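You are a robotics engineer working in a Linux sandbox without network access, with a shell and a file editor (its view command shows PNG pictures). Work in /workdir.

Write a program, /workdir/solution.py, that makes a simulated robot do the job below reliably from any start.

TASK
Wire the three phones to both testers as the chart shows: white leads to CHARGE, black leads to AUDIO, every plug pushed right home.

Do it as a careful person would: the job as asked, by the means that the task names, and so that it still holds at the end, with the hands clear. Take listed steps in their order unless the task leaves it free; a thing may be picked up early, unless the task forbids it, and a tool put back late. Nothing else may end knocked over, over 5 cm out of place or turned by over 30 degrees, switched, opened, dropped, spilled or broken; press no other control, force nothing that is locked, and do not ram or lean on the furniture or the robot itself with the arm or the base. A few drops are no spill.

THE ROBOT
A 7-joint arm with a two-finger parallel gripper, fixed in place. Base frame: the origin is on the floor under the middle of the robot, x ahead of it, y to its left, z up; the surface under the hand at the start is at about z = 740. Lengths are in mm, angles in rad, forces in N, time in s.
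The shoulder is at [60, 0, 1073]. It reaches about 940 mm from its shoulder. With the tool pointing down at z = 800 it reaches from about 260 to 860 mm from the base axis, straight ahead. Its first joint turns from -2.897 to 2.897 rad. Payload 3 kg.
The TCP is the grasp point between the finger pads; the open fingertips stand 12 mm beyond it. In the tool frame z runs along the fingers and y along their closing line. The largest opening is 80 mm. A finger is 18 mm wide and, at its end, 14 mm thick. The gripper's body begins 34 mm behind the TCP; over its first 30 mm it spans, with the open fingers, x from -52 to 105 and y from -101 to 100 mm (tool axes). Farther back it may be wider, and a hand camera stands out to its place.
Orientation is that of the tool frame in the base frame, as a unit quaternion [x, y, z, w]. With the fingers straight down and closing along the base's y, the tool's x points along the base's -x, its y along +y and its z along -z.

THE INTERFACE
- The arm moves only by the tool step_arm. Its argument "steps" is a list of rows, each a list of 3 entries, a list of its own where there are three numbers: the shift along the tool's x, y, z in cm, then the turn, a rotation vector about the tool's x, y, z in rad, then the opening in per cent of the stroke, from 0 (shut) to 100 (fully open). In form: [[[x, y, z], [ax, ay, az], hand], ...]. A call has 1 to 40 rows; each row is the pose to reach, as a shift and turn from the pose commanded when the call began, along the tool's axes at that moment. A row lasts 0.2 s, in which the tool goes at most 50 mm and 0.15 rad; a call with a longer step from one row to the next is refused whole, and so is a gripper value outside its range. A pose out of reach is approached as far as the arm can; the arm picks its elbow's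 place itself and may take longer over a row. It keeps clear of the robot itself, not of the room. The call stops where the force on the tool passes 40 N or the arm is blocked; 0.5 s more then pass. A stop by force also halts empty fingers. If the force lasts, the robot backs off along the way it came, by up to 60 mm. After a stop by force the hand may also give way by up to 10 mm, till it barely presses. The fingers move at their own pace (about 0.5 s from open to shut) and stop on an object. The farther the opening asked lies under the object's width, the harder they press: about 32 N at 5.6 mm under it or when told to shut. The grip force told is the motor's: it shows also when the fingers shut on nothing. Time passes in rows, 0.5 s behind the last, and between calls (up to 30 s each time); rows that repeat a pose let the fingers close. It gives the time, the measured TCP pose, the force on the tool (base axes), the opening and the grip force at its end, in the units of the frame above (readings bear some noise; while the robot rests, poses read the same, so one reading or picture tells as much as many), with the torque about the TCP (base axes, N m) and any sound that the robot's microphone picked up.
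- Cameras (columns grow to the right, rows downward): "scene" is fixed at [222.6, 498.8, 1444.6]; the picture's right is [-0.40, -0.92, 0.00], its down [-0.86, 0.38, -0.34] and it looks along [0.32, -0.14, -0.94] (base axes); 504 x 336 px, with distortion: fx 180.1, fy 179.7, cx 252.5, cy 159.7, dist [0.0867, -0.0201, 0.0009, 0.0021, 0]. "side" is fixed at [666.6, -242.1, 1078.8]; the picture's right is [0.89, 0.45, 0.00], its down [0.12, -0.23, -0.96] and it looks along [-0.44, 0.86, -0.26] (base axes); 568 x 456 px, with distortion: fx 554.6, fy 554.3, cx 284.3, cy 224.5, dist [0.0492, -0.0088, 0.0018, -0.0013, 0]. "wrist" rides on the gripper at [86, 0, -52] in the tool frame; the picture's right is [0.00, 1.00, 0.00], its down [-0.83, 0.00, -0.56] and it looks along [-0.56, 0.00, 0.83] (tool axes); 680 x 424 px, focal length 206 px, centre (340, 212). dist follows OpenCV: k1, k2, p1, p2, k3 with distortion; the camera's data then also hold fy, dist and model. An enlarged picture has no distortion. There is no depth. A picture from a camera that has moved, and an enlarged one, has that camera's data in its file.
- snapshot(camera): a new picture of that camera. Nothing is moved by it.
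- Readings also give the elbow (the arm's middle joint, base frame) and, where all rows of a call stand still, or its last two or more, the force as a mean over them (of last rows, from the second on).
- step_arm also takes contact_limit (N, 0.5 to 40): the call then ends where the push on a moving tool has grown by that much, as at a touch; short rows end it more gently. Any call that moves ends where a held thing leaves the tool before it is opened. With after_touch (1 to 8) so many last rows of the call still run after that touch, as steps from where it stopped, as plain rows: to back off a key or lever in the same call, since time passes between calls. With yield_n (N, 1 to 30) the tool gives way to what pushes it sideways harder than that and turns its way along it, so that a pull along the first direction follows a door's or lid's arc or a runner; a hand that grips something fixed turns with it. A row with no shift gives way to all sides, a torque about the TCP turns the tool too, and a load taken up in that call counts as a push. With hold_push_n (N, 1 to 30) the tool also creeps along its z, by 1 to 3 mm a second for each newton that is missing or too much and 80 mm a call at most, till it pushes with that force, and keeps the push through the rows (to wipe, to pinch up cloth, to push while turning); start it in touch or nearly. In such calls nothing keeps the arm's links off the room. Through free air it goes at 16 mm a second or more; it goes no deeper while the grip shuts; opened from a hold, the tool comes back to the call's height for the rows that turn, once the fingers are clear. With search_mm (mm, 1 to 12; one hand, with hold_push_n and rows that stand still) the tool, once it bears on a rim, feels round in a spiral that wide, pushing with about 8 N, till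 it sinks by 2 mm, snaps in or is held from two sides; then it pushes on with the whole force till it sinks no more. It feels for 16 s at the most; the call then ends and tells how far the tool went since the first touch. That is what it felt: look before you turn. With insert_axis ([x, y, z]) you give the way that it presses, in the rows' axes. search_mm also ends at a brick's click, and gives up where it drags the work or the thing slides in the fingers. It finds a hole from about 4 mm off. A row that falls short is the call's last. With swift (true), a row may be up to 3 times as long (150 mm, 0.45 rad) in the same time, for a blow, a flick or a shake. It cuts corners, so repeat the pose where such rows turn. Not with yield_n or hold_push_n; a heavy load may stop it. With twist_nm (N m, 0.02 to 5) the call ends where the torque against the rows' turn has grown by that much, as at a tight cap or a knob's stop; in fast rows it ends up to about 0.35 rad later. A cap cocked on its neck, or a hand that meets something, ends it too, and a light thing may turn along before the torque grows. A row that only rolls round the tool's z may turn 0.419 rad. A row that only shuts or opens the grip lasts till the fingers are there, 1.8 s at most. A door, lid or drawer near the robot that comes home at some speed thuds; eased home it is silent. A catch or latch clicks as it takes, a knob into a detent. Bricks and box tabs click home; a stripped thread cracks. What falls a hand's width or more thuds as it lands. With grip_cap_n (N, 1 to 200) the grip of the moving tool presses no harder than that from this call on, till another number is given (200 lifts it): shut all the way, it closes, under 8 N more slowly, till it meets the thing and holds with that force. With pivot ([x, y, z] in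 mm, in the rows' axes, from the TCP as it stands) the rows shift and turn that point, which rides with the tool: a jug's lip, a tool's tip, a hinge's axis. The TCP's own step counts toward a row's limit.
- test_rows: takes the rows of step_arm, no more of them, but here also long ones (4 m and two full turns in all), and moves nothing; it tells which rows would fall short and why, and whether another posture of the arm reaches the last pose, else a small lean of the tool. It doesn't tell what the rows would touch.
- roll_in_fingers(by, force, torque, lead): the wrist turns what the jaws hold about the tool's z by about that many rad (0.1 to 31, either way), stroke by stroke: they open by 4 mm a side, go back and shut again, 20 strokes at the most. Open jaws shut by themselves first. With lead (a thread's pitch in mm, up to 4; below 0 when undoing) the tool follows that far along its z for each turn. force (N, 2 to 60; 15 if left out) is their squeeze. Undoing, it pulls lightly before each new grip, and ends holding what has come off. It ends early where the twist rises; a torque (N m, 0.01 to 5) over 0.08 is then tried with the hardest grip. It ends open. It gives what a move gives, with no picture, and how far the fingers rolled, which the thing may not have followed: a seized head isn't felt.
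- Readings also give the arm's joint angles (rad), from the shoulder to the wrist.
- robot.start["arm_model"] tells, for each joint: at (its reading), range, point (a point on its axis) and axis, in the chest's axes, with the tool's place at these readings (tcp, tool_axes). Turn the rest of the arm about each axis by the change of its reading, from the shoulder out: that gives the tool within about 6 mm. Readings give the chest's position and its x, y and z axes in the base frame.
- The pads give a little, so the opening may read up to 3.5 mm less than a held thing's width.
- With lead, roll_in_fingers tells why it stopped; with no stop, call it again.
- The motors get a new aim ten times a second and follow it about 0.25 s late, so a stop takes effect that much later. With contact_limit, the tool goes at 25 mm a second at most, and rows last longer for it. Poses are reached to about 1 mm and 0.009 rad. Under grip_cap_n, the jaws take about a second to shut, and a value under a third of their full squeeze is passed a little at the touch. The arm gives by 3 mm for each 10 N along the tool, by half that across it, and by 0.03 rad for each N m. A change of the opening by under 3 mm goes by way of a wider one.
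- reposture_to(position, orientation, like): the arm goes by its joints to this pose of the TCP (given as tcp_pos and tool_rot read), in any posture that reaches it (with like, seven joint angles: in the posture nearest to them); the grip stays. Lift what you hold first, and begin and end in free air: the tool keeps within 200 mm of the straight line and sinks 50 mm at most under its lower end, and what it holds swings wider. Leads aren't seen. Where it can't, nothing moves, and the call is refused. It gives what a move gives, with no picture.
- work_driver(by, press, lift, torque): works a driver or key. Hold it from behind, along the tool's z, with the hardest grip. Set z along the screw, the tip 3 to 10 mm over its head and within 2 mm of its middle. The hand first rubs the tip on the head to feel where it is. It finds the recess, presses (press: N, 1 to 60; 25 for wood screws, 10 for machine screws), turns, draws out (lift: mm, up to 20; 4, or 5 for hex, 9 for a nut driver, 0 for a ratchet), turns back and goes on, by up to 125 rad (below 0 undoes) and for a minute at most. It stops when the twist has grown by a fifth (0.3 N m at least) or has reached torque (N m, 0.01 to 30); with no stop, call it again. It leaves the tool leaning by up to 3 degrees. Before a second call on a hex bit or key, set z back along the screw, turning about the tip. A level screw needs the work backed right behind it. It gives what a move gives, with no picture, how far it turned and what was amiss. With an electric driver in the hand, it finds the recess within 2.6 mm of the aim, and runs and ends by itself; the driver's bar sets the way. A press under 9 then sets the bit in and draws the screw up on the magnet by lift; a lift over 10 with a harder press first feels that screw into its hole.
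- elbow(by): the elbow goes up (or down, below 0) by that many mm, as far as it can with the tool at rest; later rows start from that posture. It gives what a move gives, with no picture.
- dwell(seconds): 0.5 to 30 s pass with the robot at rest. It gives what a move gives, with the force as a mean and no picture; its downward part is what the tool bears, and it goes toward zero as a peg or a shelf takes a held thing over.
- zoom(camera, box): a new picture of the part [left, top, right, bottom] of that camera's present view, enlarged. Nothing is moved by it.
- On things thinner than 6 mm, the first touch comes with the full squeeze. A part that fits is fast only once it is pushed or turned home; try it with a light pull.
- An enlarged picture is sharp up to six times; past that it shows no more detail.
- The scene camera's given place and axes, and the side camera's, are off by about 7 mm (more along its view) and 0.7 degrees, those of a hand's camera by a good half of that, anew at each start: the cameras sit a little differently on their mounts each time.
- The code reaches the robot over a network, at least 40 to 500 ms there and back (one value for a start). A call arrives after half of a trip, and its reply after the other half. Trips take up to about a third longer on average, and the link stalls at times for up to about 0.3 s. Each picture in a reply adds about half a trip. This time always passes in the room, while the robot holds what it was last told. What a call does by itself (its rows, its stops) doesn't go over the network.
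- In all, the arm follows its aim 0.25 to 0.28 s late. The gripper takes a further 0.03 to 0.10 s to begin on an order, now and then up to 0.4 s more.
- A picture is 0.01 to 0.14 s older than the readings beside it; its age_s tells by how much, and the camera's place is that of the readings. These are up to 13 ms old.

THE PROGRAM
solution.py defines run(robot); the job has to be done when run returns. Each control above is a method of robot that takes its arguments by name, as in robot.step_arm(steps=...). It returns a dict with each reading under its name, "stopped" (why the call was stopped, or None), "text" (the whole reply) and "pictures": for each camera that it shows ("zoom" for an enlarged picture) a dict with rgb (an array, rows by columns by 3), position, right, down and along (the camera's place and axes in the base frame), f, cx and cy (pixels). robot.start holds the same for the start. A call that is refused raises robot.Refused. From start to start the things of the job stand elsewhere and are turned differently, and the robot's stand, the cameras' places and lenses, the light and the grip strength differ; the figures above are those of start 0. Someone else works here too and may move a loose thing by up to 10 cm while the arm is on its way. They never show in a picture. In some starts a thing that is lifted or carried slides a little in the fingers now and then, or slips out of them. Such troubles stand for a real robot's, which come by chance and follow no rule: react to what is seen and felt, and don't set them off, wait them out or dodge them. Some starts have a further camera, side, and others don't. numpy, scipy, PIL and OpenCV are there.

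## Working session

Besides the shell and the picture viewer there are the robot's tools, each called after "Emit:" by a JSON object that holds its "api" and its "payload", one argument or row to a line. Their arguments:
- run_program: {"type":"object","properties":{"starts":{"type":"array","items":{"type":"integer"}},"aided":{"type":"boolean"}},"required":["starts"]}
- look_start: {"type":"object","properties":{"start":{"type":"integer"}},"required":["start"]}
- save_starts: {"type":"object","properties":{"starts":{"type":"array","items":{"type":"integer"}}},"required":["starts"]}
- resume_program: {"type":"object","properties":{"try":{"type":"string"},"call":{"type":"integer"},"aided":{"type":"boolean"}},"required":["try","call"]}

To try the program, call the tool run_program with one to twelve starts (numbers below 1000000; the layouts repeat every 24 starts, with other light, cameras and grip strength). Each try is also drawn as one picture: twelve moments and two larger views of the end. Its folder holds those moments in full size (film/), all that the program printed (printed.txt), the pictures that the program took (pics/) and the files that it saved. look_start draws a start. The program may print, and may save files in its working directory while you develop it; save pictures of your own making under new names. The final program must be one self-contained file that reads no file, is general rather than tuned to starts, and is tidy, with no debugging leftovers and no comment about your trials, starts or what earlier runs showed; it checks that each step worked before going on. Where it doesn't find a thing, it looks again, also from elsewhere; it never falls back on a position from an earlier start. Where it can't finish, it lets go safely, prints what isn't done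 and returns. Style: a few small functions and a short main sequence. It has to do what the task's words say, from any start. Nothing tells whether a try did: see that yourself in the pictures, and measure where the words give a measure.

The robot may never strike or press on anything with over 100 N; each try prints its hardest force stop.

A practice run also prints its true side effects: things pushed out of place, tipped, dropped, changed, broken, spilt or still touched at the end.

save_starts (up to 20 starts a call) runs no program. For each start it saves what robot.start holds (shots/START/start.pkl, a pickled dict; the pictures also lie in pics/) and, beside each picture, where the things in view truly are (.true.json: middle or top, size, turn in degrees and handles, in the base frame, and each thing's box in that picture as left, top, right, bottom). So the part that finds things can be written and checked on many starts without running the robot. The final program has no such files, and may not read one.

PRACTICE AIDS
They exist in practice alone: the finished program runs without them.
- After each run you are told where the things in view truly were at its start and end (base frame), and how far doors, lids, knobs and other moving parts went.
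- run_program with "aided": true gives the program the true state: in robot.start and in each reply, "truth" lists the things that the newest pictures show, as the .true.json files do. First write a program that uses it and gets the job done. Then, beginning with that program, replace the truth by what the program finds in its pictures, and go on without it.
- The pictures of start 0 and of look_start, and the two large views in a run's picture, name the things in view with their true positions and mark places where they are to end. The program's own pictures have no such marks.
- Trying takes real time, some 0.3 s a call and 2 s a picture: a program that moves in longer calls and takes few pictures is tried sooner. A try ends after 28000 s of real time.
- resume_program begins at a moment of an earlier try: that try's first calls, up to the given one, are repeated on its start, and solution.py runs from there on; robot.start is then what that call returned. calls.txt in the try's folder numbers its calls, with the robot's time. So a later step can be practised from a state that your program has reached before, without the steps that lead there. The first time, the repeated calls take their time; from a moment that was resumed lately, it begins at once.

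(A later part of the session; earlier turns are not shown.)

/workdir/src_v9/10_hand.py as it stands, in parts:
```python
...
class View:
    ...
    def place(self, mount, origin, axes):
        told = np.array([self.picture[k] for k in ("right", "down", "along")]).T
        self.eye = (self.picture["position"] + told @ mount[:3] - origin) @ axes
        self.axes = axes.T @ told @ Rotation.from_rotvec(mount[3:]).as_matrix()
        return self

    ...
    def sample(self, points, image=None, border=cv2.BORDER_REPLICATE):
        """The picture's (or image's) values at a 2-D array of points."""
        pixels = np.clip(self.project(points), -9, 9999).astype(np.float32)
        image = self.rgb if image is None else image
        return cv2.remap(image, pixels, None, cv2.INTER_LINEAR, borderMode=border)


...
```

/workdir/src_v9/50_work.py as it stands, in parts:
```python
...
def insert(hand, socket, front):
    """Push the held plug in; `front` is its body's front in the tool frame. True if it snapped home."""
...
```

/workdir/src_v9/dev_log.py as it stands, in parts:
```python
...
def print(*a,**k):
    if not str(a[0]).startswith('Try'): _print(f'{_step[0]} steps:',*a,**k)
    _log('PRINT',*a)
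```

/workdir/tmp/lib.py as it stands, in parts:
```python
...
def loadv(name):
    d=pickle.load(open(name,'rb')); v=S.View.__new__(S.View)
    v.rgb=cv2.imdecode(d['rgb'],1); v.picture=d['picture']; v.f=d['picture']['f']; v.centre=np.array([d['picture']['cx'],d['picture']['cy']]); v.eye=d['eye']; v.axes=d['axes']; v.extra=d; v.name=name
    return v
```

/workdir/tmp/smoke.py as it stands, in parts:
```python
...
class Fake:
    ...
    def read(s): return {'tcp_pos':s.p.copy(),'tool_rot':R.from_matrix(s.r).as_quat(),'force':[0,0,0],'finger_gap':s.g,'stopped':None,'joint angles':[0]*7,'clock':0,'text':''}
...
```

Emit:
{"api": "run_program", "payload": {
  "starts": [200,202,204,206,207,208,211,212,213,214,220,223]
}}

```text
start 200: the program ran to its end; ended at 974 s after 640 calls; force stops 0; side effects: none; picture: runs/027_start200/film.png
truly, at the start (base frame, mm): white usb lead middle [487.0, -106.0, 742.0]; wide white plug middle [577.0, -195.0, 744.0], turned -145.0 degrees; slim white plug middle [543.0, -220.0, 743.0], turned -145.0 degrees; white usb lead middle [330.0, -223.0, 742.0]; wide white plug middle [431.0, -299.0, 744.0], turned -138.0 degrees; slim white plug middle [403.0, -327.0, 743.0], turned -136.0 degrees; white usb lead middle [425.0, -229.0, 742.0]; wide white plug middle [511.0, -321.0, 744.0], turned -146.0 degrees; slim white plug middle [477.0, -345.0, 743.0], turned -148.0 degrees; black audio lead middle [237.0, -368.0, 744.0]; black plug middle [367.0, -386.0, 744.0], turned -106.0 degrees; black plug middle [353.0, -424.0, 744.0], turned -113.0 degrees; black audio lead middle [189.0, -383.0, 742.0]; black plug middle [294.0, -457.0, 744.0], turned -128.0 degrees; black plug middle [269.0, -487.0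, 744.0], turned -134.0 degrees; black audio lead middle [187.0, -547.0, 742.0]
truly, at the end (base frame, mm): white usb lead middle [419.0, -320.0, 756.0]; wide white plug middle [588.0, -293.0, 775.0], turned -135.0 degrees; slim white plug middle [390.0, -492.0, 775.0], turned -136.0 degrees; white usb lead middle [445.0, -284.0, 756.0]; wide white plug middle [611.0, -271.0, 775.0], turned -135.0 degrees; slim white plug middle [451.0, -431.0, 774.0], turned -135.0 degrees; white usb lead middle [458.0, -252.0, 755.0]; wide white plug middle [565.0, -316.0, 775.0], turned -135.0 degrees; slim white plug middle [512.0, -371.0, 775.0], turned -135.0 degrees; black audio lead middle [278.0, -444.0, 756.0]; black plug middle [434.0, -452.0, 775.0], turned -136.0 degrees; black plug middle [288.0, -599.0, 775.0], turned -135.0 degrees; black audio lead middle [284.0, -430.0, 753.0]; black plug middle [373.0, -514.0, 775.0], turned -135.0 degrees; black plug middle [333.0, -553.0, 775.0], turned -135.0 degrees; black audio lead middle [327.0, -410.0, 759.0]
16 steps: All twelve plugs are home.

start 202: the program ran to its end; ended at 667 s after 453 calls; force stops 0; side effects: none; picture: runs/027_start202/film.png
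truly, at the start (base frame, mm): white usb lead middle [188.0, 434.0, 743.0]; wide white plug middle [257.0, 540.0, 744.0], turned -35.0 degrees; slim white plug middle [285.0, 515.0, 743.0], turned -40.0 degrees; white usb lead middle [227.0, 497.0, 742.0]; wide white plug middle [278.0, 614.0, 744.0], turned -33.0 degrees; slim white plug middle [313.0, 591.0, 743.0], turned -33.0 degrees; white usb lead middle [276.0, 447.0, 742.0]; wide white plug middle [346.0, 553.0, 744.0], turned -41.0 degrees; slim white plug middle [377.0, 525.0, 743.0], turned -43.0 degrees; black audio lead middle [317.0, 338.0, 742.0]; black plug middle [379.0, 452.0, 744.0], turned -38.0 degrees; black plug middle [413.0, 426.0, 744.0], turned -38.0 degrees; black audio lead middle [393.0, 265.0, 742.0]; black plug middle [475.0, 366.0, 744.0], turned -49.0 degrees; black plug middle [503.0, 334.0, 744.0], turned -49.0 degrees; black audio lead middle [483.0, 221.0, 742.0]
truly, at the end (base frame, mm): white usb lead middle [316.0, 494.0, 759.0]; wide white plug middle [293.0, 659.0, 775.0], turned -45.0 degrees; slim white plug middle [493.0, 460.0, 775.0], turned -46.0 degrees; white usb lead middle [282.0, 519.0, 757.0]; wide white plug middle [271.0, 681.0, 775.0], turned -44.0 degrees; slim white plug middle [431.0, 522.0, 775.0], turned -45.0 degrees; white usb lead middle [256.0, 524.0, 754.0]; wide white plug middle [316.0, 636.0, 775.0], turned -45.0 degrees; slim white plug middle [370.0, 583.0, 775.0], turned -45.0 degrees; black audio lead middle [441.0, 352.0, 754.0]; black plug middle [453.0, 505.0, 775.0], turned -45.0 degrees; black plug middle [599.0, 359.0, 775.0], turned -45.0 degrees; black audio lead middle [432.0, 352.0, 754.0]; black plug middle [514.0, 443.0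, 775.0], turned -45.0 degrees; black plug middle [554.0, 404.0, 775.0], turned -45.0 degrees; black audio lead middle [433.0, 422.0, 766.0]
12 steps: All twelve plugs are home.

start 204: the program ran to its end; ended at 1053 s after 623 calls; force stops 0; side effects: none; picture: runs/027_start204/film.png
truly, at the start (base frame, mm): white usb lead middle [301.0, 462.0, 744.0]; wide white plug middle [360.0, 574.0, 744.0], turned -39.0 degrees; slim white plug middle [393.0, 550.0, 744.0], turned -36.0 degrees; white usb lead middle [343.0, 523.0, 745.0]; wide white plug middle [409.0, 629.0, 744.0], turned -43.0 degrees; slim white plug middle [440.0, 600.0, 743.0], turned -43.0 degrees; white usb lead middle [365.0, 495.0, 743.0]; wide white plug middle [464.0, 575.0, 744.0], turned -61.0 degrees; slim white plug middle [484.0, 538.0, 743.0], turned -58.0 degrees; black audio lead middle [420.0, 385.0, 742.0]; black plug middle [507.0, 482.0, 744.0], turned -51.0 degrees; black plug middle [533.0, 449.0, 744.0], turned -51.0 degrees; black audio lead middle [486.0, 334.0, 742.0]; black plug middle [580.0, 423.0, 744.0], turned -56.0 degrees; black plug middle [604.0, 388.0, 744.0], turned -56.0 degrees; black audio lead middle [613.0, 230.0, 742.0]
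truly, at the end (base frame, mm): white usb lead middle [433.0, 534.0, 766.0]; wide white plug middle [400.0, 694.0, 775.0], turned -45.0 degrees; slim white plug middle [599.0, 496.0, 775.0], turned -47.0 degrees; white usb lead middle [387.0, 556.0, 763.0]; wide white plug middle [422.0, 672.0, 775.0], turned -45.0 degrees; slim white plug middle [478.0, 617.0, 775.0], turned -45.0 degrees; white usb lead middle [395.0, 560.0, 766.0]; wide white plug middle [377.0, 716.0, 775.0], turned -42.0 degrees; slim white plug middle [538.0, 557.0, 775.0], turned -44.0 degrees; black audio lead middle [543.0, 437.0, 759.0]; black plug middle [559.0, 540.0, 775.0], turned -45.0 degrees; black plug middle [705.0, 394.0, 775.0], turned -45.0 degrees; black audio lead middle [541.0, 407.0, 757.0]; black plug middle [620.0, 479.0, 775.0], turned -44.0 degrees; black plug middle [660.0, 439.0, 775.0], turned -45.0 degrees; black audio lead middle [526.0, 440.0, 758.0]
16 steps: All twelve plugs are home.

start 206: the program ran to its end; ended at 1349 s after 751 calls; force stops 0; side effects: none; picture: runs/027_start206/film.png
truly, at the start (base frame, mm): white usb lead middle [57.0, 513.0, 743.0]; wide white plug middle [99.0, 635.0, 744.0], turned -28.0 degrees; slim white plug middle [132.0, 611.0, 743.0], turned -31.0 degrees; white usb lead middle [83.0, 508.0, 744.0]; wide white plug middle [178.0, 591.0, 744.0], turned -54.0 degrees; slim white plug middle [201.0, 556.0, 743.0], turned -58.0 degrees; white usb lead middle [188.0, 463.0, 742.0]; wide white plug middle [287.0, 543.0, 744.0], turned -60.0 degrees; slim white plug middle [308.0, 507.0, 743.0], turned -60.0 degrees; black audio lead middle [272.0, 368.0, 744.0]; black plug middle [341.0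, 476.0, 744.0], turned -42.0 degrees; black plug middle [374.0, 450.0, 744.0], turned -45.0 degrees; black audio lead middle [276.0, 341.0, 743.0]; black plug middle [392.0, 394.0, 744.0], turned -77.0 degrees; black plug middle [407.0, 357.0, 744.0], turned -70.0 degrees; black audio lead middle [512.0, 307.0, 742.0]
truly, at the end (base frame, mm): white usb lead middle [218.0, 523.0, 758.0]; wide white plug middle [200.0, 681.0, 775.0], turned 135.0 degrees; slim white plug middle [361.0, 521.0, 775.0], turned -45.0 degrees; white usb lead middle [241.0, 508.0, 757.0]; wide white plug middle [223.0, 658.0, 775.0], turned -44.0 degrees; slim white plug middle [422.0, 460.0, 775.0], turned -45.0 degrees; white usb lead middle [194.0, 517.0, 752.0]; wide white plug middle [246.0, 636.0, 775.0], turned -45.0 degrees; slim white plug middle [300.0, 582.0, 775.0], turned -45.0 degrees; black audio lead middle [374.0, 349.0, 754.0]; black plug middle [383.0, 504.0, 775.0], turned -44.0 degrees; black plug middle [528.0, 359.0, 775.0], turned -45.0 degrees; black audio lead middle [359.0, 355.0, 754.0]; black plug middle [443.0, 442.0, 775.0], turned -45.0 degrees; black plug middle [483.0, 404.0, 775.0], turned -45.0 degrees; black audio lead middle [364.0, 423.0, 768.0]
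22 steps: All twelve plugs are home.

start 207: the program ran to its end; ended at 35 s after 23 calls; force stops 0; side effects: none; picture: runs/027_start207/film.png
truly, at the start (base frame, mm): white usb lead middle [240.0, 559.0, 742.0]; wide white plug middle [312.0, 664.0, 744.0], turned -44.0 degrees; slim white plug middle [342.0, 635.0, 743.0], turned -44.0 degrees; white usb lead middle [280.0, 481.0, 742.0]; wide white plug middle [348.0, 587.0, 744.0], turned -42.0 degrees; slim white plug middle [379.0, 559.0, 743.0], turned -42.0 degrees; white usb lead middle [383.0, 405.0, 743.0]; wide white plug middle [418.0, 524.0, 744.0], turned -34.0 degrees; slim white plug middle [460.0, 509.0, 743.0], turned -27.0 degrees; black audio lead middle [356.0, 375.0, 743.0]; black plug middle [451.0, 438.0, 744.0], turned -87.0 degrees; black plug middle [496.0, 403.0, 744.0], turned -68.0 degrees; black audio lead middle [453.0, 302.0, 742.0]; black plug middle [540.0, 399.0, 744.0], turned -51.0 degrees; black plug middle [566.0, 366.0, 744.0], turned -51.0 degrees; black audio lead middle [559.0, 232.0, 742.0]
truly, at the end (base frame, mm): white usb lead middle [240.0, 559.0, 742.0]; wide white plug middle [312.0, 664.0, 744.0], turned -44.0 degrees; slim white plug middle [342.0, 635.0, 743.0], turned -44.0 degrees; white usb lead middle [280.0, 481.0, 742.0]; wide white plug middle [348.0, 587.0, 744.0], turned -42.0 degrees; slim white plug middle [379.0, 559.0, 743.0], turned -42.0 degrees; white usb lead middle [383.0, 405.0, 743.0]; wide white plug middle [418.0, 524.0, 744.0], turned -34.0 degrees; slim white plug middle [460.0, 509.0, 743.0], turned -27.0 degrees; black audio lead middle [356.0, 375.0, 743.0]; black plug middle [451.0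, 438.0, 744.0], turned -87.0 degrees; black plug middle [496.0, 403.0, 744.0], turned -68.0 degrees; black audio lead middle [453.0, 302.0, 742.0]; black plug middle [540.0, 399.0, 744.0], turned -51.0 degrees; black plug middle [566.0, 366.0, 744.0], turned -51.0 degrees; black audio lead middle [559.0, 232.0, 742.0]
0 steps: Not done: the chart could not be read

start 208: the program ran to its end; ended at 760 s after 492 calls; force stops 0; side effects: none; picture: runs/027_start208/film.png
truly, at the start (base frame, mm): white usb lead middle [431.0, 269.0, 740.0]; wide white plug middle [554.0, 299.0, 744.0], turned -86.0 degrees; slim white plug middle [557.0, 257.0, 743.0], turned -86.0 degrees; white usb lead middle [553.0, 280.0, 743.0]; wide white plug middle [680.0, 273.0, 744.0], turned -105.0 degrees; slim white plug middle [669.0, 233.0, 743.0], turned -105.0 degrees; white usb lead middle [562.0, 196.0, 742.0]; wide white plug middle [688.0, 196.0, 744.0], turned -100.0 degrees; slim white plug middle [682.0, 154.0, 743.0], turned -100.0 degrees; black audio lead middle [506.0, 68.0, 742.0]; black plug middle [636.0, 74.0, 744.0], turned -97.0 degrees; black plug middle [631.0, 32.0, 744.0], turned -97.0 degrees; black audio lead middle [565.0, -42.0, 742.0]; black plug middle [687.0, 3.0, 744.0], turned -79.0 degrees; black plug middle [695.0, -39.0, 744.0], turned -79.0 degrees; black audio lead middle [552.0, -189.0, 742.0]
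truly, at the end (base frame, mm): white usb lead middle [613.0, 226.0, 757.0]; wide white plug middle [723.0, 340.0, 775.0], turned -90.0 degrees; slim white plug middle [724.0, 112.0, 775.0], turned -90.0 degrees; white usb lead middle [621.0, 167.0, 758.0]; wide white plug middle [723.0, 308.0, 775.0], turned -90.0 degrees; slim white plug middle [724.0, 27.0, 775.0], turned -90.0 degrees; white usb lead middle [601.0, 241.0, 754.0]; wide white plug middle [723.0, 276.0, 775.0], turned -90.0 degrees; slim white plug middle [724.0, 199.0, 775.0], turned -91.0 degrees; black audio lead middle [615.0, -9.0, 758.0]; black plug middle [727.0, 85.0, 775.0], turned -90.0 degrees; black plug middle [727.0, -120.0, 775.0], turned -90.0 degrees; black audio lead middle [602.0, -21.0, 754.0]; black plug middle [727.0, 0.0, 775.0], turned -90.0 degrees; black plug middle [727.0, -56.0, 775.0], turned -90.0 degrees; black audio lead middle [621.0, 35.0, 764.0]
13 steps: All twelve plugs are home.

start 211: the program ran to its end; ended at 958 s after 655 calls; force stops 0; side effects: none; picture: runs/027_start211/film.png
truly, at the start (base frame, mm): white usb lead middle [126.0, 503.0, 742.0]; wide white plug middle [159.0, 626.0, 744.0], turned -24.0 degrees; slim white plug middle [197.0, 609.0, 743.0], turned -24.0 degrees; white usb lead middle [191.0, 451.0, 743.0]; wide white plug middle [230.0, 567.0, 744.0], turned -33.0 degrees; slim white plug middle [267.0, 556.0, 743.0], turned -30.0 degrees; white usb lead middle [217.0, 399.0, 743.0]; wide white plug middle [311.0, 484.0, 744.0], turned -56.0 degrees; slim white plug middle [333.0, 449.0, 743.0], turned -58.0 degrees; black audio lead middle [287.0, 271.0, 743.0]; black plug middle [356.0, 388.0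, 744.0], turned -33.0 degrees; black plug middle [368.0, 363.0, 744.0], turned -36.0 degrees; black audio lead middle [331.0, 258.0, 743.0]; black plug middle [432.0, 337.0, 744.0], turned -55.0 degrees; black plug middle [453.0, 307.0, 744.0], turned -64.0 degrees; black audio lead middle [425.0, 173.0, 742.0]
truly, at the end (base frame, mm): white usb lead middle [250.0, 476.0, 759.0]; wide white plug middle [281.0, 601.0, 775.0], turned -45.0 degrees; slim white plug middle [336.0, 547.0, 775.0], turned -45.0 degrees; white usb lead middle [290.0, 478.0, 758.0]; wide white plug middle [258.0, 623.0, 774.0], turned -45.0 degrees; slim white plug middle [457.0, 426.0, 775.0], turned -48.0 degrees; white usb lead middle [291.0, 483.0, 762.0]; wide white plug middle [235.0, 646.0, 775.0], turned -44.0 degrees; slim white plug middle [396.0, 486.0, 775.0], turned -44.0 degrees; black audio lead middle [418.0, 331.0, 760.0]; black plug middle [563.0, 323.0, 775.0], turned -45.0 degrees; black plug middle [417.0, 469.0, 775.0], turned -45.0 degrees; black audio lead middle [402.0, 308.0, 756.0]; black plug middle [479.0, 408.0, 775.0], turned -44.0 degrees; black plug middle [518.0, 369.0, 775.0], turned -45.0 degrees; black audio lead middle [375.0, 358.0, 757.0]
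19 steps: All twelve plugs are home.

start 212: the program ran to its end; ended at 926 s after 543 calls; force stops 0; side effects: none; picture: runs/027_start212/film.png
truly, at the start (base frame, mm): white usb lead middle [106.0, 570.0, 743.0]; wide white plug middle [135.0, 695.0, 744.0], turned -19.0 degrees; slim white plug middle [173.0, 676.0, 743.0], turned -24.0 degrees; white usb lead middle [156.0, 511.0, 743.0]; wide white plug middle [235.0, 599.0, 744.0], turned -55.0 degrees; slim white plug middle [273.0, 577.0, 743.0], turned -50.0 degrees; white usb lead middle [201.0, 440.0, 742.0]; wide white plug middle [284.0, 536.0, 744.0], turned -51.0 degrees; slim white plug middle [311.0, 504.0, 743.0], turned -51.0 degrees; black audio lead middle [280.0, 398.0, 742.0]; black plug middle [364.0, 498.0, 744.0], turned -49.0 degrees; black plug middle [391.0, 466.0, 744.0], turned -49.0 degrees; black audio lead middle [345.0, 351.0, 742.0]; black plug middle [423.0, 456.0, 744.0], turned -46.0 degrees; black plug middle [452.0, 426.0, 744.0], turned -46.0 degrees; black audio lead middle [355.0, 255.0, 742.0]
truly, at the end (base frame, mm): white usb lead middle [298.0, 542.0, 763.0]; wide white plug middle [258.0, 694.0, 775.0], turned -45.0 degrees; slim white plug middle [455.0, 496.0, 775.0], turned -50.0 degrees; white usb lead middle [263.0, 540.0, 754.0]; wide white plug middle [281.0, 671.0, 775.0], turned -44.0 degrees; slim white plug middle [335.0, 618.0, 775.0], turned -45.0 degrees; white usb lead middle [275.0, 544.0, 755.0]; wide white plug middle [236.0, 717.0, 774.0], turned -45.0 degrees; slim white plug middle [396.0, 557.0, 775.0], turned -44.0 degrees; black audio lead middle [399.0, 401.0, 756.0]; black plug middle [418.0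, 540.0, 775.0], turned -45.0 degrees; black plug middle [563.0, 394.0, 775.0], turned -46.0 degrees; black audio lead middle [419.0, 363.0, 754.0]; black plug middle [478.0, 479.0, 775.0], turned -45.0 degrees; black plug middle [518.0, 439.0, 775.0], turned -45.0 degrees; black audio lead middle [382.0, 424.0, 757.0]
14 steps: All twelve plugs are home.

start 213: the program ran to its end; ended at 834 s after 488 calls; force stops 0; side effects: none; picture: runs/027_start213/film.png
truly, at the start (base frame, mm): white usb lead middle [72.0, 630.0, 742.0]; wide white plug middle [120.0, 748.0, 744.0], turned -32.0 degrees; slim white plug middle [156.0, 726.0, 743.0], turned -32.0 degrees; white usb lead middle [108.0, 571.0, 742.0]; wide white plug middle [176.0, 678.0, 744.0], turned -42.0 degrees; slim white plug middle [207.0, 650.0, 743.0], turned -42.0 degrees; white usb lead middle [175.0, 537.0, 742.0]; wide white plug middle [248.0, 640.0, 744.0], turned -45.0 degrees; slim white plug middle [278.0, 611.0, 743.0], turned -45.0 degrees; black audio lead middle [238.0, 474.0, 744.0]; black plug middle [298.0, 587.0, 744.0], turned -37.0 degrees; black plug middle [331.0, 562.0, 744.0], turned -37.0 degrees; black audio lead middle [192.0, 429.0, 742.0]; black plug middle [288.0, 517.0, 744.0], turned -57.0 degrees; black plug middle [311.0, 481.0, 744.0], turned -57.0 degrees; black audio lead middle [464.0, 302.0, 742.0]
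truly, at the end (base frame, mm): white usb lead middle [211.0, 599.0, 758.0]; wide white plug middle [187.0, 765.0, 774.0], turned -45.0 degrees; slim white plug middle [386.0, 567.0, 775.0], turned -45.0 degrees; white usb lead middle [142.0, 638.0, 754.0]; wide white plug middle [210.0, 742.0, 774.0], turned -45.0 degrees; slim white plug middle [265.0, 688.0, 775.0], turned -45.0 degrees; white usb lead middle [177.0, 625.0, 756.0]; wide white plug middle [165.0, 788.0, 775.0], turned -45.0 degrees; slim white plug middle [326.0, 627.0, 775.0], turned -45.0 degrees; black audio lead middle [305.0, 499.0, 756.0]; black plug middle [286.0, 671.0, 775.0], turned -44.0 degrees; black plug middle [470.0, 487.0, 775.0], turned -45.0 degrees; black audio lead middle [329.0, 461.0, 754.0]; black plug middle [447.0, 510.0, 775.0], turned -45.0 degrees; black plug middle [408.0, 550.0, 775.0], turned -45.0 degrees; black audio lead middle [349.0, 462.0, 759.0]
12 steps: All twelve plugs are home.

start 214: the program ran to its end; ended at 1267 s after 747 calls; force stops 0; side effects: none; picture: runs/027_start214/film.png
truly, at the start (base frame, mm): white usb lead middle [746.0, -158.0, 742.0]; wide white plug middle [870.0, -182.0, 744.0], turned -111.0 degrees; slim white plug middle [856.0, -221.0, 743.0], turned -111.0 degrees; white usb lead middle [565.0, -96.0, 742.0]; wide white plug middle [645.0, -195.0, 744.0], turned -151.0 degrees; slim white plug middle [609.0, -215.0, 743.0], turned -151.0 degrees; white usb lead middle [486.0, -195.0, 742.0]; wide white plug middle [584.0, -276.0, 744.0], turned -139.0 degrees; slim white plug middle [552.0, -304.0, 743.0], turned -139.0 degrees; black audio lead middle [395.0, -278.0, 742.0]; black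 plug middle [510.0, -343.0, 744.0], turned -127.0 degrees; black plug middle [487.0, -366.0, 744.0], turned -130.0 degrees; black audio lead middle [372.0, -304.0, 753.0]; black plug middle [455.0, -407.0, 744.0], turned -136.0 degrees; black plug middle [426.0, -414.0, 744.0], turned -137.0 degrees; black audio lead middle [331.0, -475.0, 742.0]
truly, at the end (base frame, mm): white usb lead middle [630.0, -265.0, 772.0]; wide white plug middle [730.0, -223.0, 775.0], turned -135.0 degrees; slim white plug middle [532.0, -421.0, 775.0], turned -136.0 degrees; white usb lead middle [616.0, -180.0, 758.0]; wide white plug middle [707.0, -246.0, 775.0], turned -135.0 degrees; slim white plug middle [654.0, -299.0, 775.0], turned -138.0 degrees; white usb lead middle [593.0, -208.0, 760.0]; wide white plug middle [752.0, -200.0, 775.0], turned -136.0 degrees; slim white plug middle [592.0, -361.0, 775.0], turned -136.0 degrees; black audio lead middle [420.0, -372.0, 756.0]; black plug middle [575.0, -383.0, 775.0], turned -135.0 degrees; black plug middle [429.0, -528.0, 775.0], turned -135.0 degrees; black audio lead middle [426.0, -359.0, 753.0]; black plug middle [514.0, -443.0, 775.0], turned -135.0 degrees; black plug middle [474.0, -483.0, 775.0], turned -135.0 degrees; black audio lead middle [493.0, -363.0, 767.0]
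20 steps: All twelve plugs are home.

start 220: the program ran to its end; ended at 2232 s after 1407 calls; force stops 1, the hardest at 40 N; side effects: none; picture: runs/027_start220/film.png
truly, at the start (base frame, mm): white usb lead middle [70.0, 681.0, 742.0]; wide white plug middle [167.0, 764.0, 744.0], turned -59.0 degrees; slim white plug middle [189.0, 728.0, 743.0], turned -59.0 degrees; white usb lead middle [160.0, 572.0, 742.0]; wide white plug middle [264.0, 646.0, 744.0], turned -64.0 degrees; slim white plug middle [282.0, 608.0, 743.0], turned -64.0 degrees; white usb lead middle [232.0, 439.0, 742.0]; wide white plug middle [295.0, 549.0, 744.0], turned -39.0 degrees; slim white plug middle [327.0, 522.0, 743.0], turned -39.0 degrees; black audio lead middle [284.0, 386.0, 742.0]; black plug middle [366.0, 487.0, 744.0], turned -48.0 degrees; black plug middle [394.0, 456.0, 744.0], turned -48.0 degrees; black audio lead middle [365.0, 321.0, 742.0]; black plug middle [419.0, 439.0, 744.0], turned -34.0 degrees; black plug middle [454.0, 416.0, 744.0], turned -34.0 degrees; black audio lead middle [403.0, 241.0, 742.0]
truly, at the end (base frame, mm): white usb lead middle [313.0, 547.0, 764.0]; wide white plug middle [258.0, 694.0, 775.0], turned -45.0 degrees; slim white plug middle [457.0, 495.0, 774.0], turned -45.0 degrees; white usb lead middle [223.0, 557.0, 754.0]; wide white plug middle [281.0, 671.0, 775.0], turned -45.0 degrees; slim white plug middle [336.0, 617.0, 774.0], turned -46.0 degrees; white usb lead middle [242.0, 556.0, 754.0]; wide white plug middle [236.0, 716.0, 775.0], turned -41.0 degrees; slim white plug middle [395.0, 557.0, 774.0], turned -47.0 degrees; black audio lead middle [406.0, 413.0, 752.0];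 black plug middle [418.0, 540.0, 775.0], turned -45.0 degrees; black plug middle [564.0, 394.0, 775.0], turned -45.0 degrees; black audio lead middle [412.0, 441.0, 763.0]; black plug middle [479.0, 478.0, 775.0], turned -44.0 degrees; black plug middle [518.0, 439.0, 775.0], turned -45.0 degrees; black audio lead middle [383.0, 437.0, 757.0]
37 steps: All twelve plugs are home.

start 223: the program ran to its end; ended at 1053 s after 615 calls; force stops 0; side effects: none; picture: runs/027_start223/film.png
truly, at the start (base frame, mm): white usb lead middle [125.0, 535.0, 742.0]; wide white plug middle [207.0, 632.0, 744.0], turned -48.0 degrees; slim white plug middle [235.0, 601.0, 743.0], turned -48.0 degrees; white usb lead middle [154.0, 459.0, 742.0]; wide white plug middle [264.0, 523.0, 744.0], turned -71.0 degrees; slim white plug middle [278.0, 483.0, 743.0], turned -71.0 degrees; white usb lead middle [270.0, 382.0, 742.0]; wide white plug middle [364.0, 467.0, 744.0], turned -58.0 degrees; slim white plug middle [387.0, 432.0, 743.0], turned -58.0 degrees; black audio lead middle [380.0, 232.0, 743.0]; black plug middle [398.0, 360.0, 744.0], turned -22.0 degrees; black plug middle [436.0, 349.0, 744.0], turned -21.0 degrees; black audio lead middle [409.0, 229.0, 744.0]; black plug middle [493.0, 327.0, 744.0], turned -46.0 degrees; black plug middle [520.0, 296.0, 744.0], turned -49.0 degrees; black audio lead middle [605.0, 158.0, 742.0]
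truly, at the end (base frame, mm): white usb lead middle [274.0, 451.0, 757.0]; wide white plug middle [270.0, 610.0, 775.0], turned -45.0 degrees; slim white plug middle [432.0, 450.0, 775.0], turned -45.0 degrees; white usb lead middle [320.0, 420.0, 757.0]; wide white plug middle [293.0, 588.0, 775.0], turned -45.0 degrees; slim white plug middle [492.0, 390.0, 775.0], turned -48.0 degrees; white usb lead middle [253.0, 455.0, 753.0]; wide white plug middle [316.0, 565.0, 774.0], turned -45.0 degrees; slim white plug middle [371.0, 512.0, 774.0], turned -45.0 degrees; black audio lead middle [443.0, 319.0, 768.0]; black plug middle [454.0, 433.0, 775.0], turned -45.0 degrees; black plug middle [599.0, 288.0, 775.0], turned -46.0 degrees; black audio lead middle [446.0, 325.0, 763.0]; black plug middle [392.0, 495.0, 775.0], turned 135.0 degrees; black plug middle [576.0, 311.0, 775.0], turned -45.0 degrees; black audio lead middle [423.0, 315.0, 757.0]
16 steps: All twelve plugs are home.
```

```bash
cd /workdir; ls runs/027_start207 runs/027_start207/pics; cat runs/027_start207/log.txt | sed -E 's/J \[[^]]*\]//' | cut -c1-170; cd tmp; python steps.py '027_start*'
```

```text
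runs/027_start207:
calls.txt
film
film.png
log.txt
pics
printed.txt
solution.py
v00_0002_x.pkl
v00_0004_x.pkl
v00_0006_x.pkl
v00_0008_x.pkl
v00_0010_x.pkl
v00_0012_x.pkl
v00_0014_x.pkl
v00_0016_x.pkl
v00_0019_x.pkl
v00_0021_x.pkl
v00_0023_x.pkl

runs/027_start207/pics:
000_scene.json
000_scene.png
000_side.json
000_side.png
000_wrist.json
000_wrist.png
002_wrist.json
002_wrist.png
005_wrist.json
005_wrist.png
007_zoom.json
007_zoom.png
010_zoom.json
010_zoom.png
012_zoom.json
012_zoom.png
015_zoom.json
015_zoom.png
017_zoom.json
017_zoom.png
020_zoom.json
020_zoom.png
023_zoom.json
023_zoom.png
026_zoom.json
026_zoom.png
028_zoom.json
028_zoom.png
1 t4 step_a n15  pos [ 322.7  326.7 1060.5] h51 F [ 0.4 -0.   0.1] gap 79.9 G0.1   
3 t7 step_a n7  pos [-131.1    0.1  261.1] h0 F [ 0.7  0.  -0. ] gap 79.9 G0.1   
5 t10 step_a n10  pos [-69.  198.   86.1] h0 F [ 0.2  0.4 -0.4] gap 79.9 G0.0   
7 t13 step_a n8  pos [-61.9 147.1  90.1] h34 F [-0.2 -0.3 -0.1] gap 79.9 G0.0   
9 t17 step_a n12  pos [-56.5  81.9 105.6] h-29 F [ 0.1 -0.1  0.2] gap 79.9 G0.0   
11 t20 step_a n12  pos [-56.5 -85.2 104.7] h31 F [ 0.1 -0.2  0.1] gap 79.9 G0.0   
13 t24 step_a n12  pos [ -63.4 -150.7   90.2] h-31 F [ 0.3 -0.3 -0. ] gap 79.9 G0.0   
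15 t26 step_a n8  pos [ -69.4 -198.2   85.4] h-0 F [-0.2 -0.3  0.2] gap 79.9 G0.1   
** frame [511.71 527.21 740.  ] [ 0.01 -3.39  8.25] [-0.07 -0.53 -0.5 ] [-692.45  -53.85  333.  ]
17 t28 step_a n1  pos [ -66.4 -193.9  100.5] h-1 F [0.3 0.6 0.1] gap 79.9 G0.1   
18 t30 step_a n9  pos [-159.6   -1.   228.9] h-0 F [-0.3  0.8  0.1] gap 79.9 G0.0   
20 t32 step_a n3  pos [-190.2    0.   209.9] h-0 F [-0.3  0.  -0. ] gap 79.9 G0.0   
22 t34 step_a n4  pos [-129.7    0.2  258.2] h-0 F [ 0.6 -0.1  0.4] gap 79.9 G0.0   
!! read_chart: the chart could not be read
PRINT Not done: the chart could not be read
##### 027_start200 16 steps ['PRINT All twelve plugs are home.']
5 w(-104,77,34|85)>[w230] x93 sk0.45 c77 S pushed False False  S pushed False False  !the plug did not go in [w230]None [w230]None [w230]None 
7 s(-14,68,56|73)>[s3] x100 CABLE  
9 w(-14,123,-2|75)>[w166] x100 CABLE  
14 j(24,-281,-15|99)>[j-198] x97 CABLE  
16 j(-43,-207,-41|94)>[j-198] x94 sk0.45  [s3]1.00 PUSH (13 seats)
##### 027_start202 12 steps ['PRINT All twelve plugs are home.']
##### 027_start204 16 steps ['PRINT All twelve plugs are home.']
8 j(-13,-20,-41|64)>[j-24] x72 CABLE e4,16  
14 EXTRA j(-82,7,-152|50)>[j-24] x43@z14.8 
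15 [w166]0.90 PUSH STOP j(-84,2,-174|63)>[j-24] x58 CABLE e0,-28  !the fingers shut to 0.0 mm (12 seats)
16 j(-72,17,-120|50)>[j-24] x92@z8.6 e4,-16 c147 S S PUSH (13 seats)
##### 027_start206 22 steps ['PRINT All twelve plugs are home.']
9 s(-96,201,39|78)>[s3] x93 PLUG sk-0.30 e4,12  
12 j(58,-332,-34|96)>[j-198] x88 CABLE sk0.30  
14 j(-3,-276,-34|76)>[j62] x71 !the plug cannot be reached 
16 j(-191,-157,153|48)>[j62] ODD x43 (11 seats)
17 j(-3,-276,-34|83)>[j62] x73 !the plug cannot be reached 
19 j(-191,-157,152|51)>[j62] ODD x41 sk-0.15  !the fingers shut to 3.1 mm 
21 DRAW [j-198] POP S 
22 [j-198]1.00 PUSH j(-60,-280,-66|72)>[j62] x89 sk0.60  (24 seats)
##### 027_start207 0 steps 
##### 027_start208 13 steps ['PRINT All twelve plugs are home.']
8 s(-156,116,-45|72)>[s3] x95 CABLE  
13 j(-45,-202,-13|88)>[j-198] x98 [w198]1.00 PUSH (13 seats)
##### 027_start211 19 steps ['PRINT All twelve plugs are home.']
3 s(-35,154,-23|99)>[s89] x99 sk0.15 e0,-8 c166 ROOM ROOM !the fingers came down on something 
4 s(-34,155,-21|99)>[s89] x99 CABLE sk0.15 e-4,4  !the fingers shut to 3.8 mm 
5 s(-31,167,-13|92)>[s89] x96 CABLE sk0.15 c130 ROOM ROOM !the fingers came down on something 
8 s(-31,168,-11|98)>[s89] x100 CABLE sk0.45 c2 !the fingers shut to 3.7 mm 
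9 s(-32,175,-11|87)>[s89] x94 sk-0.15 c278 ROOM ROOM !the fingers came down on something 
10 s(-31,177,-6|96)>[s89] x98 CABLE e0,-12 c81 STOP !the lead is caught, or has slipped o 
18 s(-52,237,45|95)>[s89] x100 CABLE sk-0.30 e-4,8 c1 
##### 027_start212 14 steps ['PRINT All twelve plugs are home.']
8 j(-22,-143,-15|92)>[j-166] x88 CABLE  
9 j(-45,-85,17|95)>[j-166] x97 e8,4 c3 S S 
11 j(-16,-4,-9|89)>[j-24] x64 CABLE e-4,-16  
14 s(-62,255,54|76)>[s-83] x98 sk-0.45 e0,8  [w230]1.00 [s-83]1.50 PUSH PUSH [s-83]1.10 (14 seats)
##### 027_start213 12 steps ['PRINT All twelve plugs are home.']
11 w(-70,144,0|87)>[w166] x100 S pushed False False  S 
12 s(-67,103,13|100)>[s89] x100 [w230]0.90 [w198]1.40 PUSH PUSH (14 seats)
##### 027_start214 20 steps ['PRINT All twelve plugs are home.']
9 w(71,332,26|88)>[w198] x99 CABLE sk-0.45  
10 s(86,291,13|100)>[s-83] x99 CABLE c11 !the fingers shut to 0.2 mm 
11 s(86,290,11|100)>[s-83] x99 CABLE sk-0.90 c73 ROOM ROOM !the fingers came down on something 
12 s(86,290,11|100)>[s-83] x99 CABLE sk-0.30  
13 w(-42,286,-22|74)>[w198] x100 CABLE  
14 w(-71,249,-41|64)>[w198] x94 CABLE e16,16 c1 ROOM !the fingers shut to 0.0 mm 
16 w(-132,83,-101|77)>[w198] x76 PLUG sk-0.60 e-4,-24  !the lead is caught, or has slipped o 
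19 j(1,-277,-13|81)>[j62] x87 CABLE sk0.30  
##### 027_start220 37 steps ['PRINT All twelve plugs are home.']
11 s(-22,271,23|100)>[s-83] x100 CABLE  
13 j(-13,-15,-41|46)>[j-24] ODD x49 
14 j(-144,-93,-19|40)>[j-24] ODD x55@z11.3 e-12,-16 c11 !the fingers shut to 3.8 mm 
15 !no plug was found for the empty sock 
16 j(-173,-81,159|28)>[j-24] ODD x37@z10.0 
17 !no plug was found for the empty sock (11 seats)
18 j(-14,-14,-39|42)>[j-24] ODD x50 CABLE sk0.60 e4,16  
19 j(-52,4,22|68)>[j-24] x66@z14.3 PLUG sk0.60 e-4,12 c37 !the fingers shut to 0.1 mm 
20 DRAW [j-230] POP 
21 [s3]1.90 PUSH j(-93,-132,-66|60)>[j-24] x78@z8.5 e12,-8 c63 S S S pushed False False  S S S pushed False False  !the plug did not go in [j-24]None [j-24]None [j-24]None (15 seats)
22 j(-49,6,32|82)>[j-24] x78@z21.3 PLUG sk-0.15 e4,4 c8 
23 j(-52,-50,17|75)>[j-24] x73@z28.5 CABLE sk-0.15 e-20,12  !the fingers shut to 0.0 mm 
24 j(-56,-45,32|91)>[j-24] x72@z25.1 CABLE sk-0.30 e8,-4 c15 
25 j(-55,-79,9|59)>[j-24] x63@z8.6 e-8,-28  ROOM S pushed False False  S S pushed False False  !the plug did not go in [j-24]None [j-24]None [j-24]None 
26 j(-43,-65,-33|75)>[j-24] x60@z13.5 CABLE sk0.45  
27 j(-50,-75,6|86)>[j-24] x79 CABLE sk-0.30 e4,24  !the fingers shut to 0.1 mm 
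28 DRAW [j-230] POP 
29 [j-24]None [j-24]None [j-24]None j(-64,-80,32|70)>[j-24] x68@z7.1 sk-0.30 e-4,16 c11 ROOM ROOM !the fingers came down on something (14 seats)
30 j(-61,-104,9|67)>[j-24] x72@z6.5 sk-0.30 e0,12  ROOM ROOM !the fingers shut to 0.0 mm 
31 j(-61,-139,-15|76)>[j-24] x78@z7.0 CABLE e20,12  !the fingers shut to 0.2 mm 
32 j(-104,-115,-9|58)>[j-24] x59@z10.1 sk0.60 c6 S S S pushed False False  S S pushed False False  !the plug did not go in [j-24]None [j-24]None [j-24]None 
34 j(-117,-121,138|37)>[j-24] ODD x37@z16.2 
35 [j-24]None [j-24]None [j-24]None [j-110]1.70 PUSH [j-110]1.70 PUSH [j-110]1.40 j(-133,-113,140|29)>[j-24] ODD x24@z7.2 (16 seats)
36 DRAW [j-230] POP S 
37 EXTRA [j-24]None [j-24]None [j-24]None [j-110]1.40 [j-230]1.60 PUSH PUSH j(-114,-66,56|68)>[j-24] x63@z11.2 e0,12 c77 (28 seats)
##### 027_start223 16 steps ['PRINT All twelve plugs are home.']
9 j(-26,-144,39|86)>[j-110] x94 CABLE sk-0.45  !the fingers shut to 8.1 mm 
11 j(29,-287,2|99)>[j-110] x97 CABLE sk0.15  
13 j(-17,-154,19|70)>[j62] x82 CABLE sk0.30 e-4,0 c4 
14 j(-19,-142,30|88)>[j-198] x90 CABLE sk-1.05 e0,-12  
15 j(-76,-79,58|93)>[j-198] ODD x93@z9.2 sk-0.15 e-4,0  
16 j(-42,-201,-13|96)>[j62] ODD x88 e-4,20  [w198]0.90 PUSH PUSH (14 seats)
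```

```bash
cd /workdir/runs/027_start207/pics; python -c "
from PIL import Image
ims=[Image.open(f) for f in ['023_zoom.png','026_zoom.png','007_zoom.png','020_zoom.png']]
o=Image.new('RGB',(1360,848))
for i,m in enumerate(ims): o.paste(m,((i%2)*680,(i//2)*424))
o.save('/tmp/a.png')"; ls /workdir/tmp; cat /workdir/tmp/gv.py
```

```text
a.png
around.py
b.png
ba.py
blk.py
card.py
cases.py
coarse.py
crop.py
cross.py
det.py
e1.py
e2.py
e3.py
e4.py
e7.py
e8.py
e9.py
ed.py
exact.py
fit1.py
fol.pkl
fol.py
fol2.pkl
fol2.py
grips.py
gv.py
hv.py
ih.pkl
ih0.py
ih1.py
ih2.py
ins.py
ins2.py
js.py
lay.py
lib.py
m.py
mg.py
miss.py
mk14.py
mkresume.py
mkset.py
mont.py
mos.py
near.py
o.png
pair.py
rh.py
rows.pkl
scene0.png
scene1.png
seat.py
show.py
showset.py
smoke.py
st.py
steps.py
surv.py
sv.py
sv2.py
t1.py
t10.py
t11.py
t12.py
t13.py
t14.py
t2.py
t3.py
t4.py
t5.py
t6.py
t7.py
t8.py
t9.py
tr.py
wrist0.png
wrist1.png
x2.npy
import sys; sys.path.insert(0,'/workdir/tmp')
from lib import *
ims=[]
for a in sys.argv[1:]:
    d,st,tag=a.split(':')[:3]; fs=sorted(glob.glob(f'/workdir/runs/{d}/v{int(st):02d}_*{tag}.pkl'))
    for f in fs[:int(a.split(':')[3]) if a.count(':')>2 else 1]:
        im=loadv(f).rgb.copy(); cv2.putText(im,a,(5,20),0,0.6,(255,0,255),2); ims.append(im)
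tile(ims,3,'/tmp/a.png',0.7)
```

View /tmp/a.png

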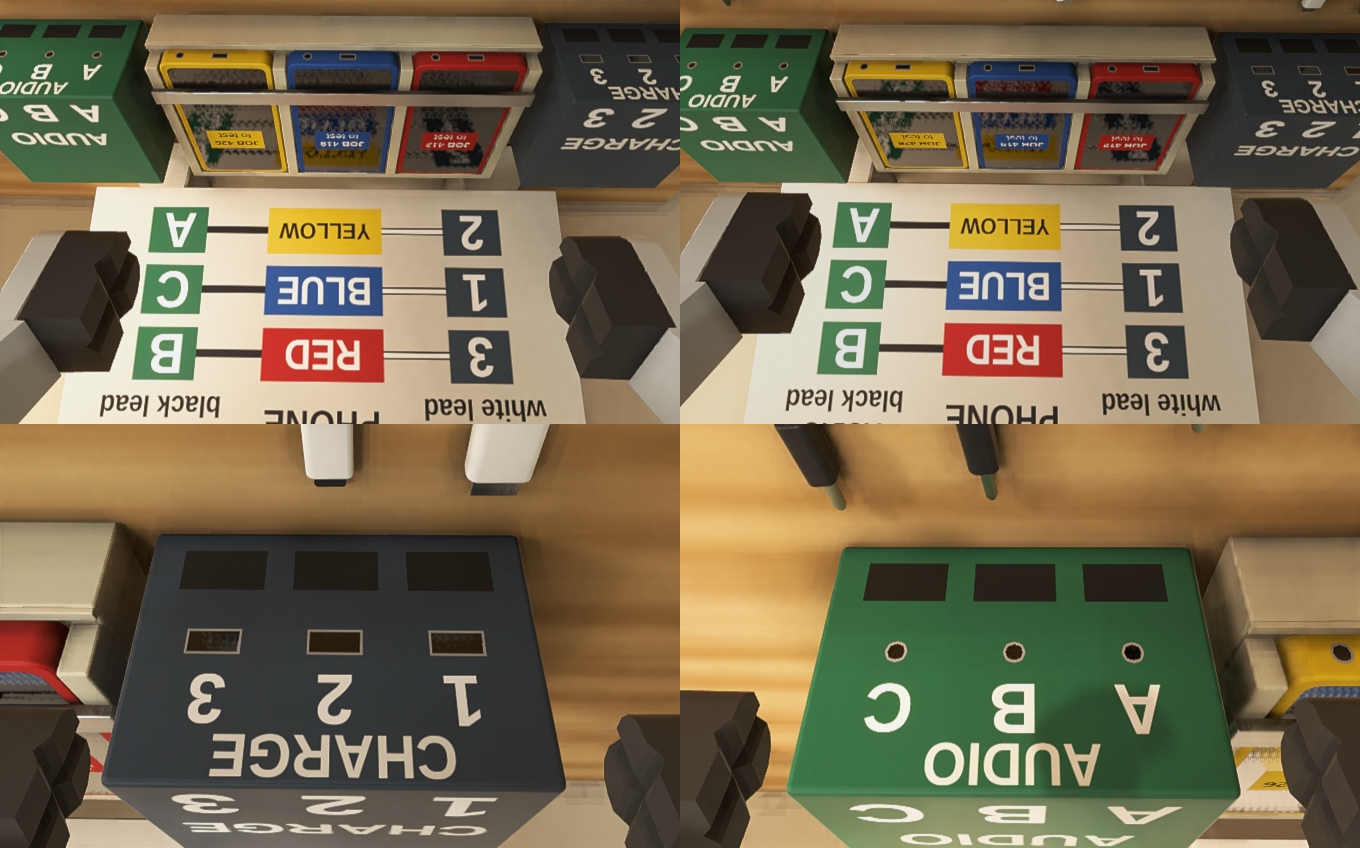

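```bash
cd /workdir/tmp; cat lib.py; cat > ch.py <<'EOF'
import sys; sys.path.insert(0,'/workdir/tmp')
from lib import *
import types
ns={}
exec(''.join(open(f).read() for f in sorted(glob.glob('/workdir/src/[0-9]*.py'))),ns)
P=types.SimpleNamespace(**ns)
bo=ns['best_order']; G=ns['glyph']
for pat in sys.argv[1:]:
  for d in sorted(glob.glob('/workdir/runs/'+pat)):
    fs=sorted(glob.glob(d+'/v00_*_x.pkl'))
    vs=[loadv(f) for f in fs]
    cal=[v for v in vs if 590<v.f<650]; ch=[v for v in vs if 470<v.f<520]
    if not ch: continue
    l=[l for l in open(d+'/log.txt') if l.startswith('** frame')][0]
    import re
    g=[np.array(x.split(),float) for x in re.findall(r'\[(.*?)\]',l)]
    mount=np.r_[g[1],np.radians(g[2])]; c=ch[0]
    told=np.array([c.picture[k] for k in ("right","down","along")]).T
    axes=told@P.Rotation.from_rotvec(mount[3:]).as_matrix()@c.axes.T
    for v in cal: v.place(mount,g[0],axes)
    out=[]; cuts=[]
    def b2(s):
        r=bo(s); out.append((r[0],round(float(r[1]),2))); return r
    def g2(view,points):
        r=G(view,points); cuts.append(np.vstack([cv2.resize(view.sample(points),(100,100)),cv2.cvtColor(cv2.resize(np.uint8(255*(r-r.min())/np.ptp(r)).reshape(32,24),(100,100)),cv2.COLOR_GRAY2RGB)])); return r
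    ns['best_order']=b2; ns['glyph']=g2
    it=iter(ch*3)
    hand=types.SimpleNamespace(travel=lambda *a:None,look=lambda *a:next(it))
    try: r=[(int(a[1]),int(b[1])) for a,b in ns['read_chart'](hand,cal)]
    except ns['Trouble'] as e: r=e
    ok=r==[(166,89),(230,3),(198,-83),(-198,62),(-230,-24),(-166,-110)]
    print(d.split('/')[-1],'OK' if ok else r,[o[1] for o in out] if ok else out,np.round(g[1]))
    from PIL import Image
    Image.fromarray(np.hstack(cuts[:12])).save('/tmp/a.png')
EOF
python ch.py '027*' '027_start207'
```

```text
import sys,pickle,glob,os,numpy as np,cv2,time
from PIL import Image
sys.path.insert(0,'/workdir')
import types
S=types.ModuleType('S'); sys.modules['S']=S
for f in sorted(glob.glob('/workdir/'+os.environ.get('SRC','src')+'/[0-9]*.py')): exec(compile(open(f).read(),f,'exec'),S.__dict__)
np.set_printoptions(precision=2, suppress=True, linewidth=170)
def load(name):
    d=pickle.load(open(name+'.pkl','rb')); v=S.View.__new__(S.View)
    v.rgb=np.array(Image.open(name+'.png').convert('RGB')); v.picture=d['picture']; v.f=d['picture']['f']; v.centre=np.array([d['picture']['cx'],d['picture']['cy']]); v.eye=d['eye']; v.axes=d['axes']; v.extra=d
    return v
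def gathered():
    out={}
    for d in sorted(glob.glob('/workdir/runs/01[123]_start*')):
        if os.path.exists(d+'/s_r4.pkl'): out[int(d.split('start')[1])]=d
    return dict(sorted(out.items()))
def up(im): return np.ascontiguousarray(im[::-1,::-1])
def tile(ims,cols,out,sc=1):
    ims=[cv2.resize(i,None,fx=sc,fy=sc,interpolation=cv2.INTER_AREA if sc<1 else cv2.INTER_CUBIC) for i in ims]
    h=max(i.shape[0] for i in ims); w=max(i.shape[1] for i in ims); rows=(len(ims)+cols-1)//cols
    M=np.zeros((rows*h,cols*w,3),np.uint8)
    for k,i in enumerate(ims): M[k//cols*h:k//cols*h+i.shape[0],k%cols*w:k%cols*w+i.shape[1]]=i if i.ndim==3 else i[...,None]
    Image.fromarray(M).save(out)
def loadv(name):
    d=pickle.load(open(name,'rb')); v=S.View.__new__(S.View)
    v.rgb=cv2.imdecode(d['rgb'],1); v.picture=d['picture']; v.f=d['picture']['f']; v.centre=np.array([d['picture']['cx'],d['picture']['cy']]); v.eye=d['eye']; v.axes=d['axes']; v.extra=d; v.name=name
    return v
027_start200 OK [2.86, 0.84, 0.98] [ 2.  4. -0.]
027_start202 OK [4.53, 0.87, 1.02] [ 1.  3. -6.]
027_start204 OK [3.27, 0.89, 1.01] [ 4.  0. -3.]
027_start206 OK [3.78, 0.91, 1.05] [-1. -2.  5.]
027_start207 the chart could not be read [((0, 1, 2), 3.18), ((2, 0, 1), 0.09), ((1, 2, 0), 0.27), ((0, 1, 2), 2.76), ((0, 2, 1), 0.01), ((1, 2, 0), 0.03), ((0, 1, 2), 3.37), ((2, 0, 1), 0.07), ((1, 2, 0), 0.3)] [ 0. -3.  8.]
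027_start208 OK [4.43, 0.92, 0.99] [-4.  2.  1.]
027_start211 OK [4.27, 0.87, 0.97] [ 6. -5. -3.]
027_start212 OK [4.83, 0.88, 0.94] [ 3. -6.  5.]
027_start213 OK [3.58, 0.84, 0.97] [ 4.  0. -0.]
027_start214 OK [4.42, 0.87, 1.03] [ 3. -0. -5.]
027_start220 OK [4.08, 0.85, 0.95] [ -1.  -1. -10.]
027_start223 OK [3.8, 0.84, 0.95] [ 2. -1.  4.]
027_start207 the chart could not be read [((0, 1, 2), 3.18), ((2, 0, 1), 0.09), ((1, 2, 0), 0.27), ((0, 1, 2), 2.76), ((0, 2, 1), 0.01), ((1, 2, 0), 0.03), ((0, 1, 2), 3.37), ((2, 0, 1), 0.07), ((1, 2, 0), 0.3)] [ 0. -3.  8.]
```

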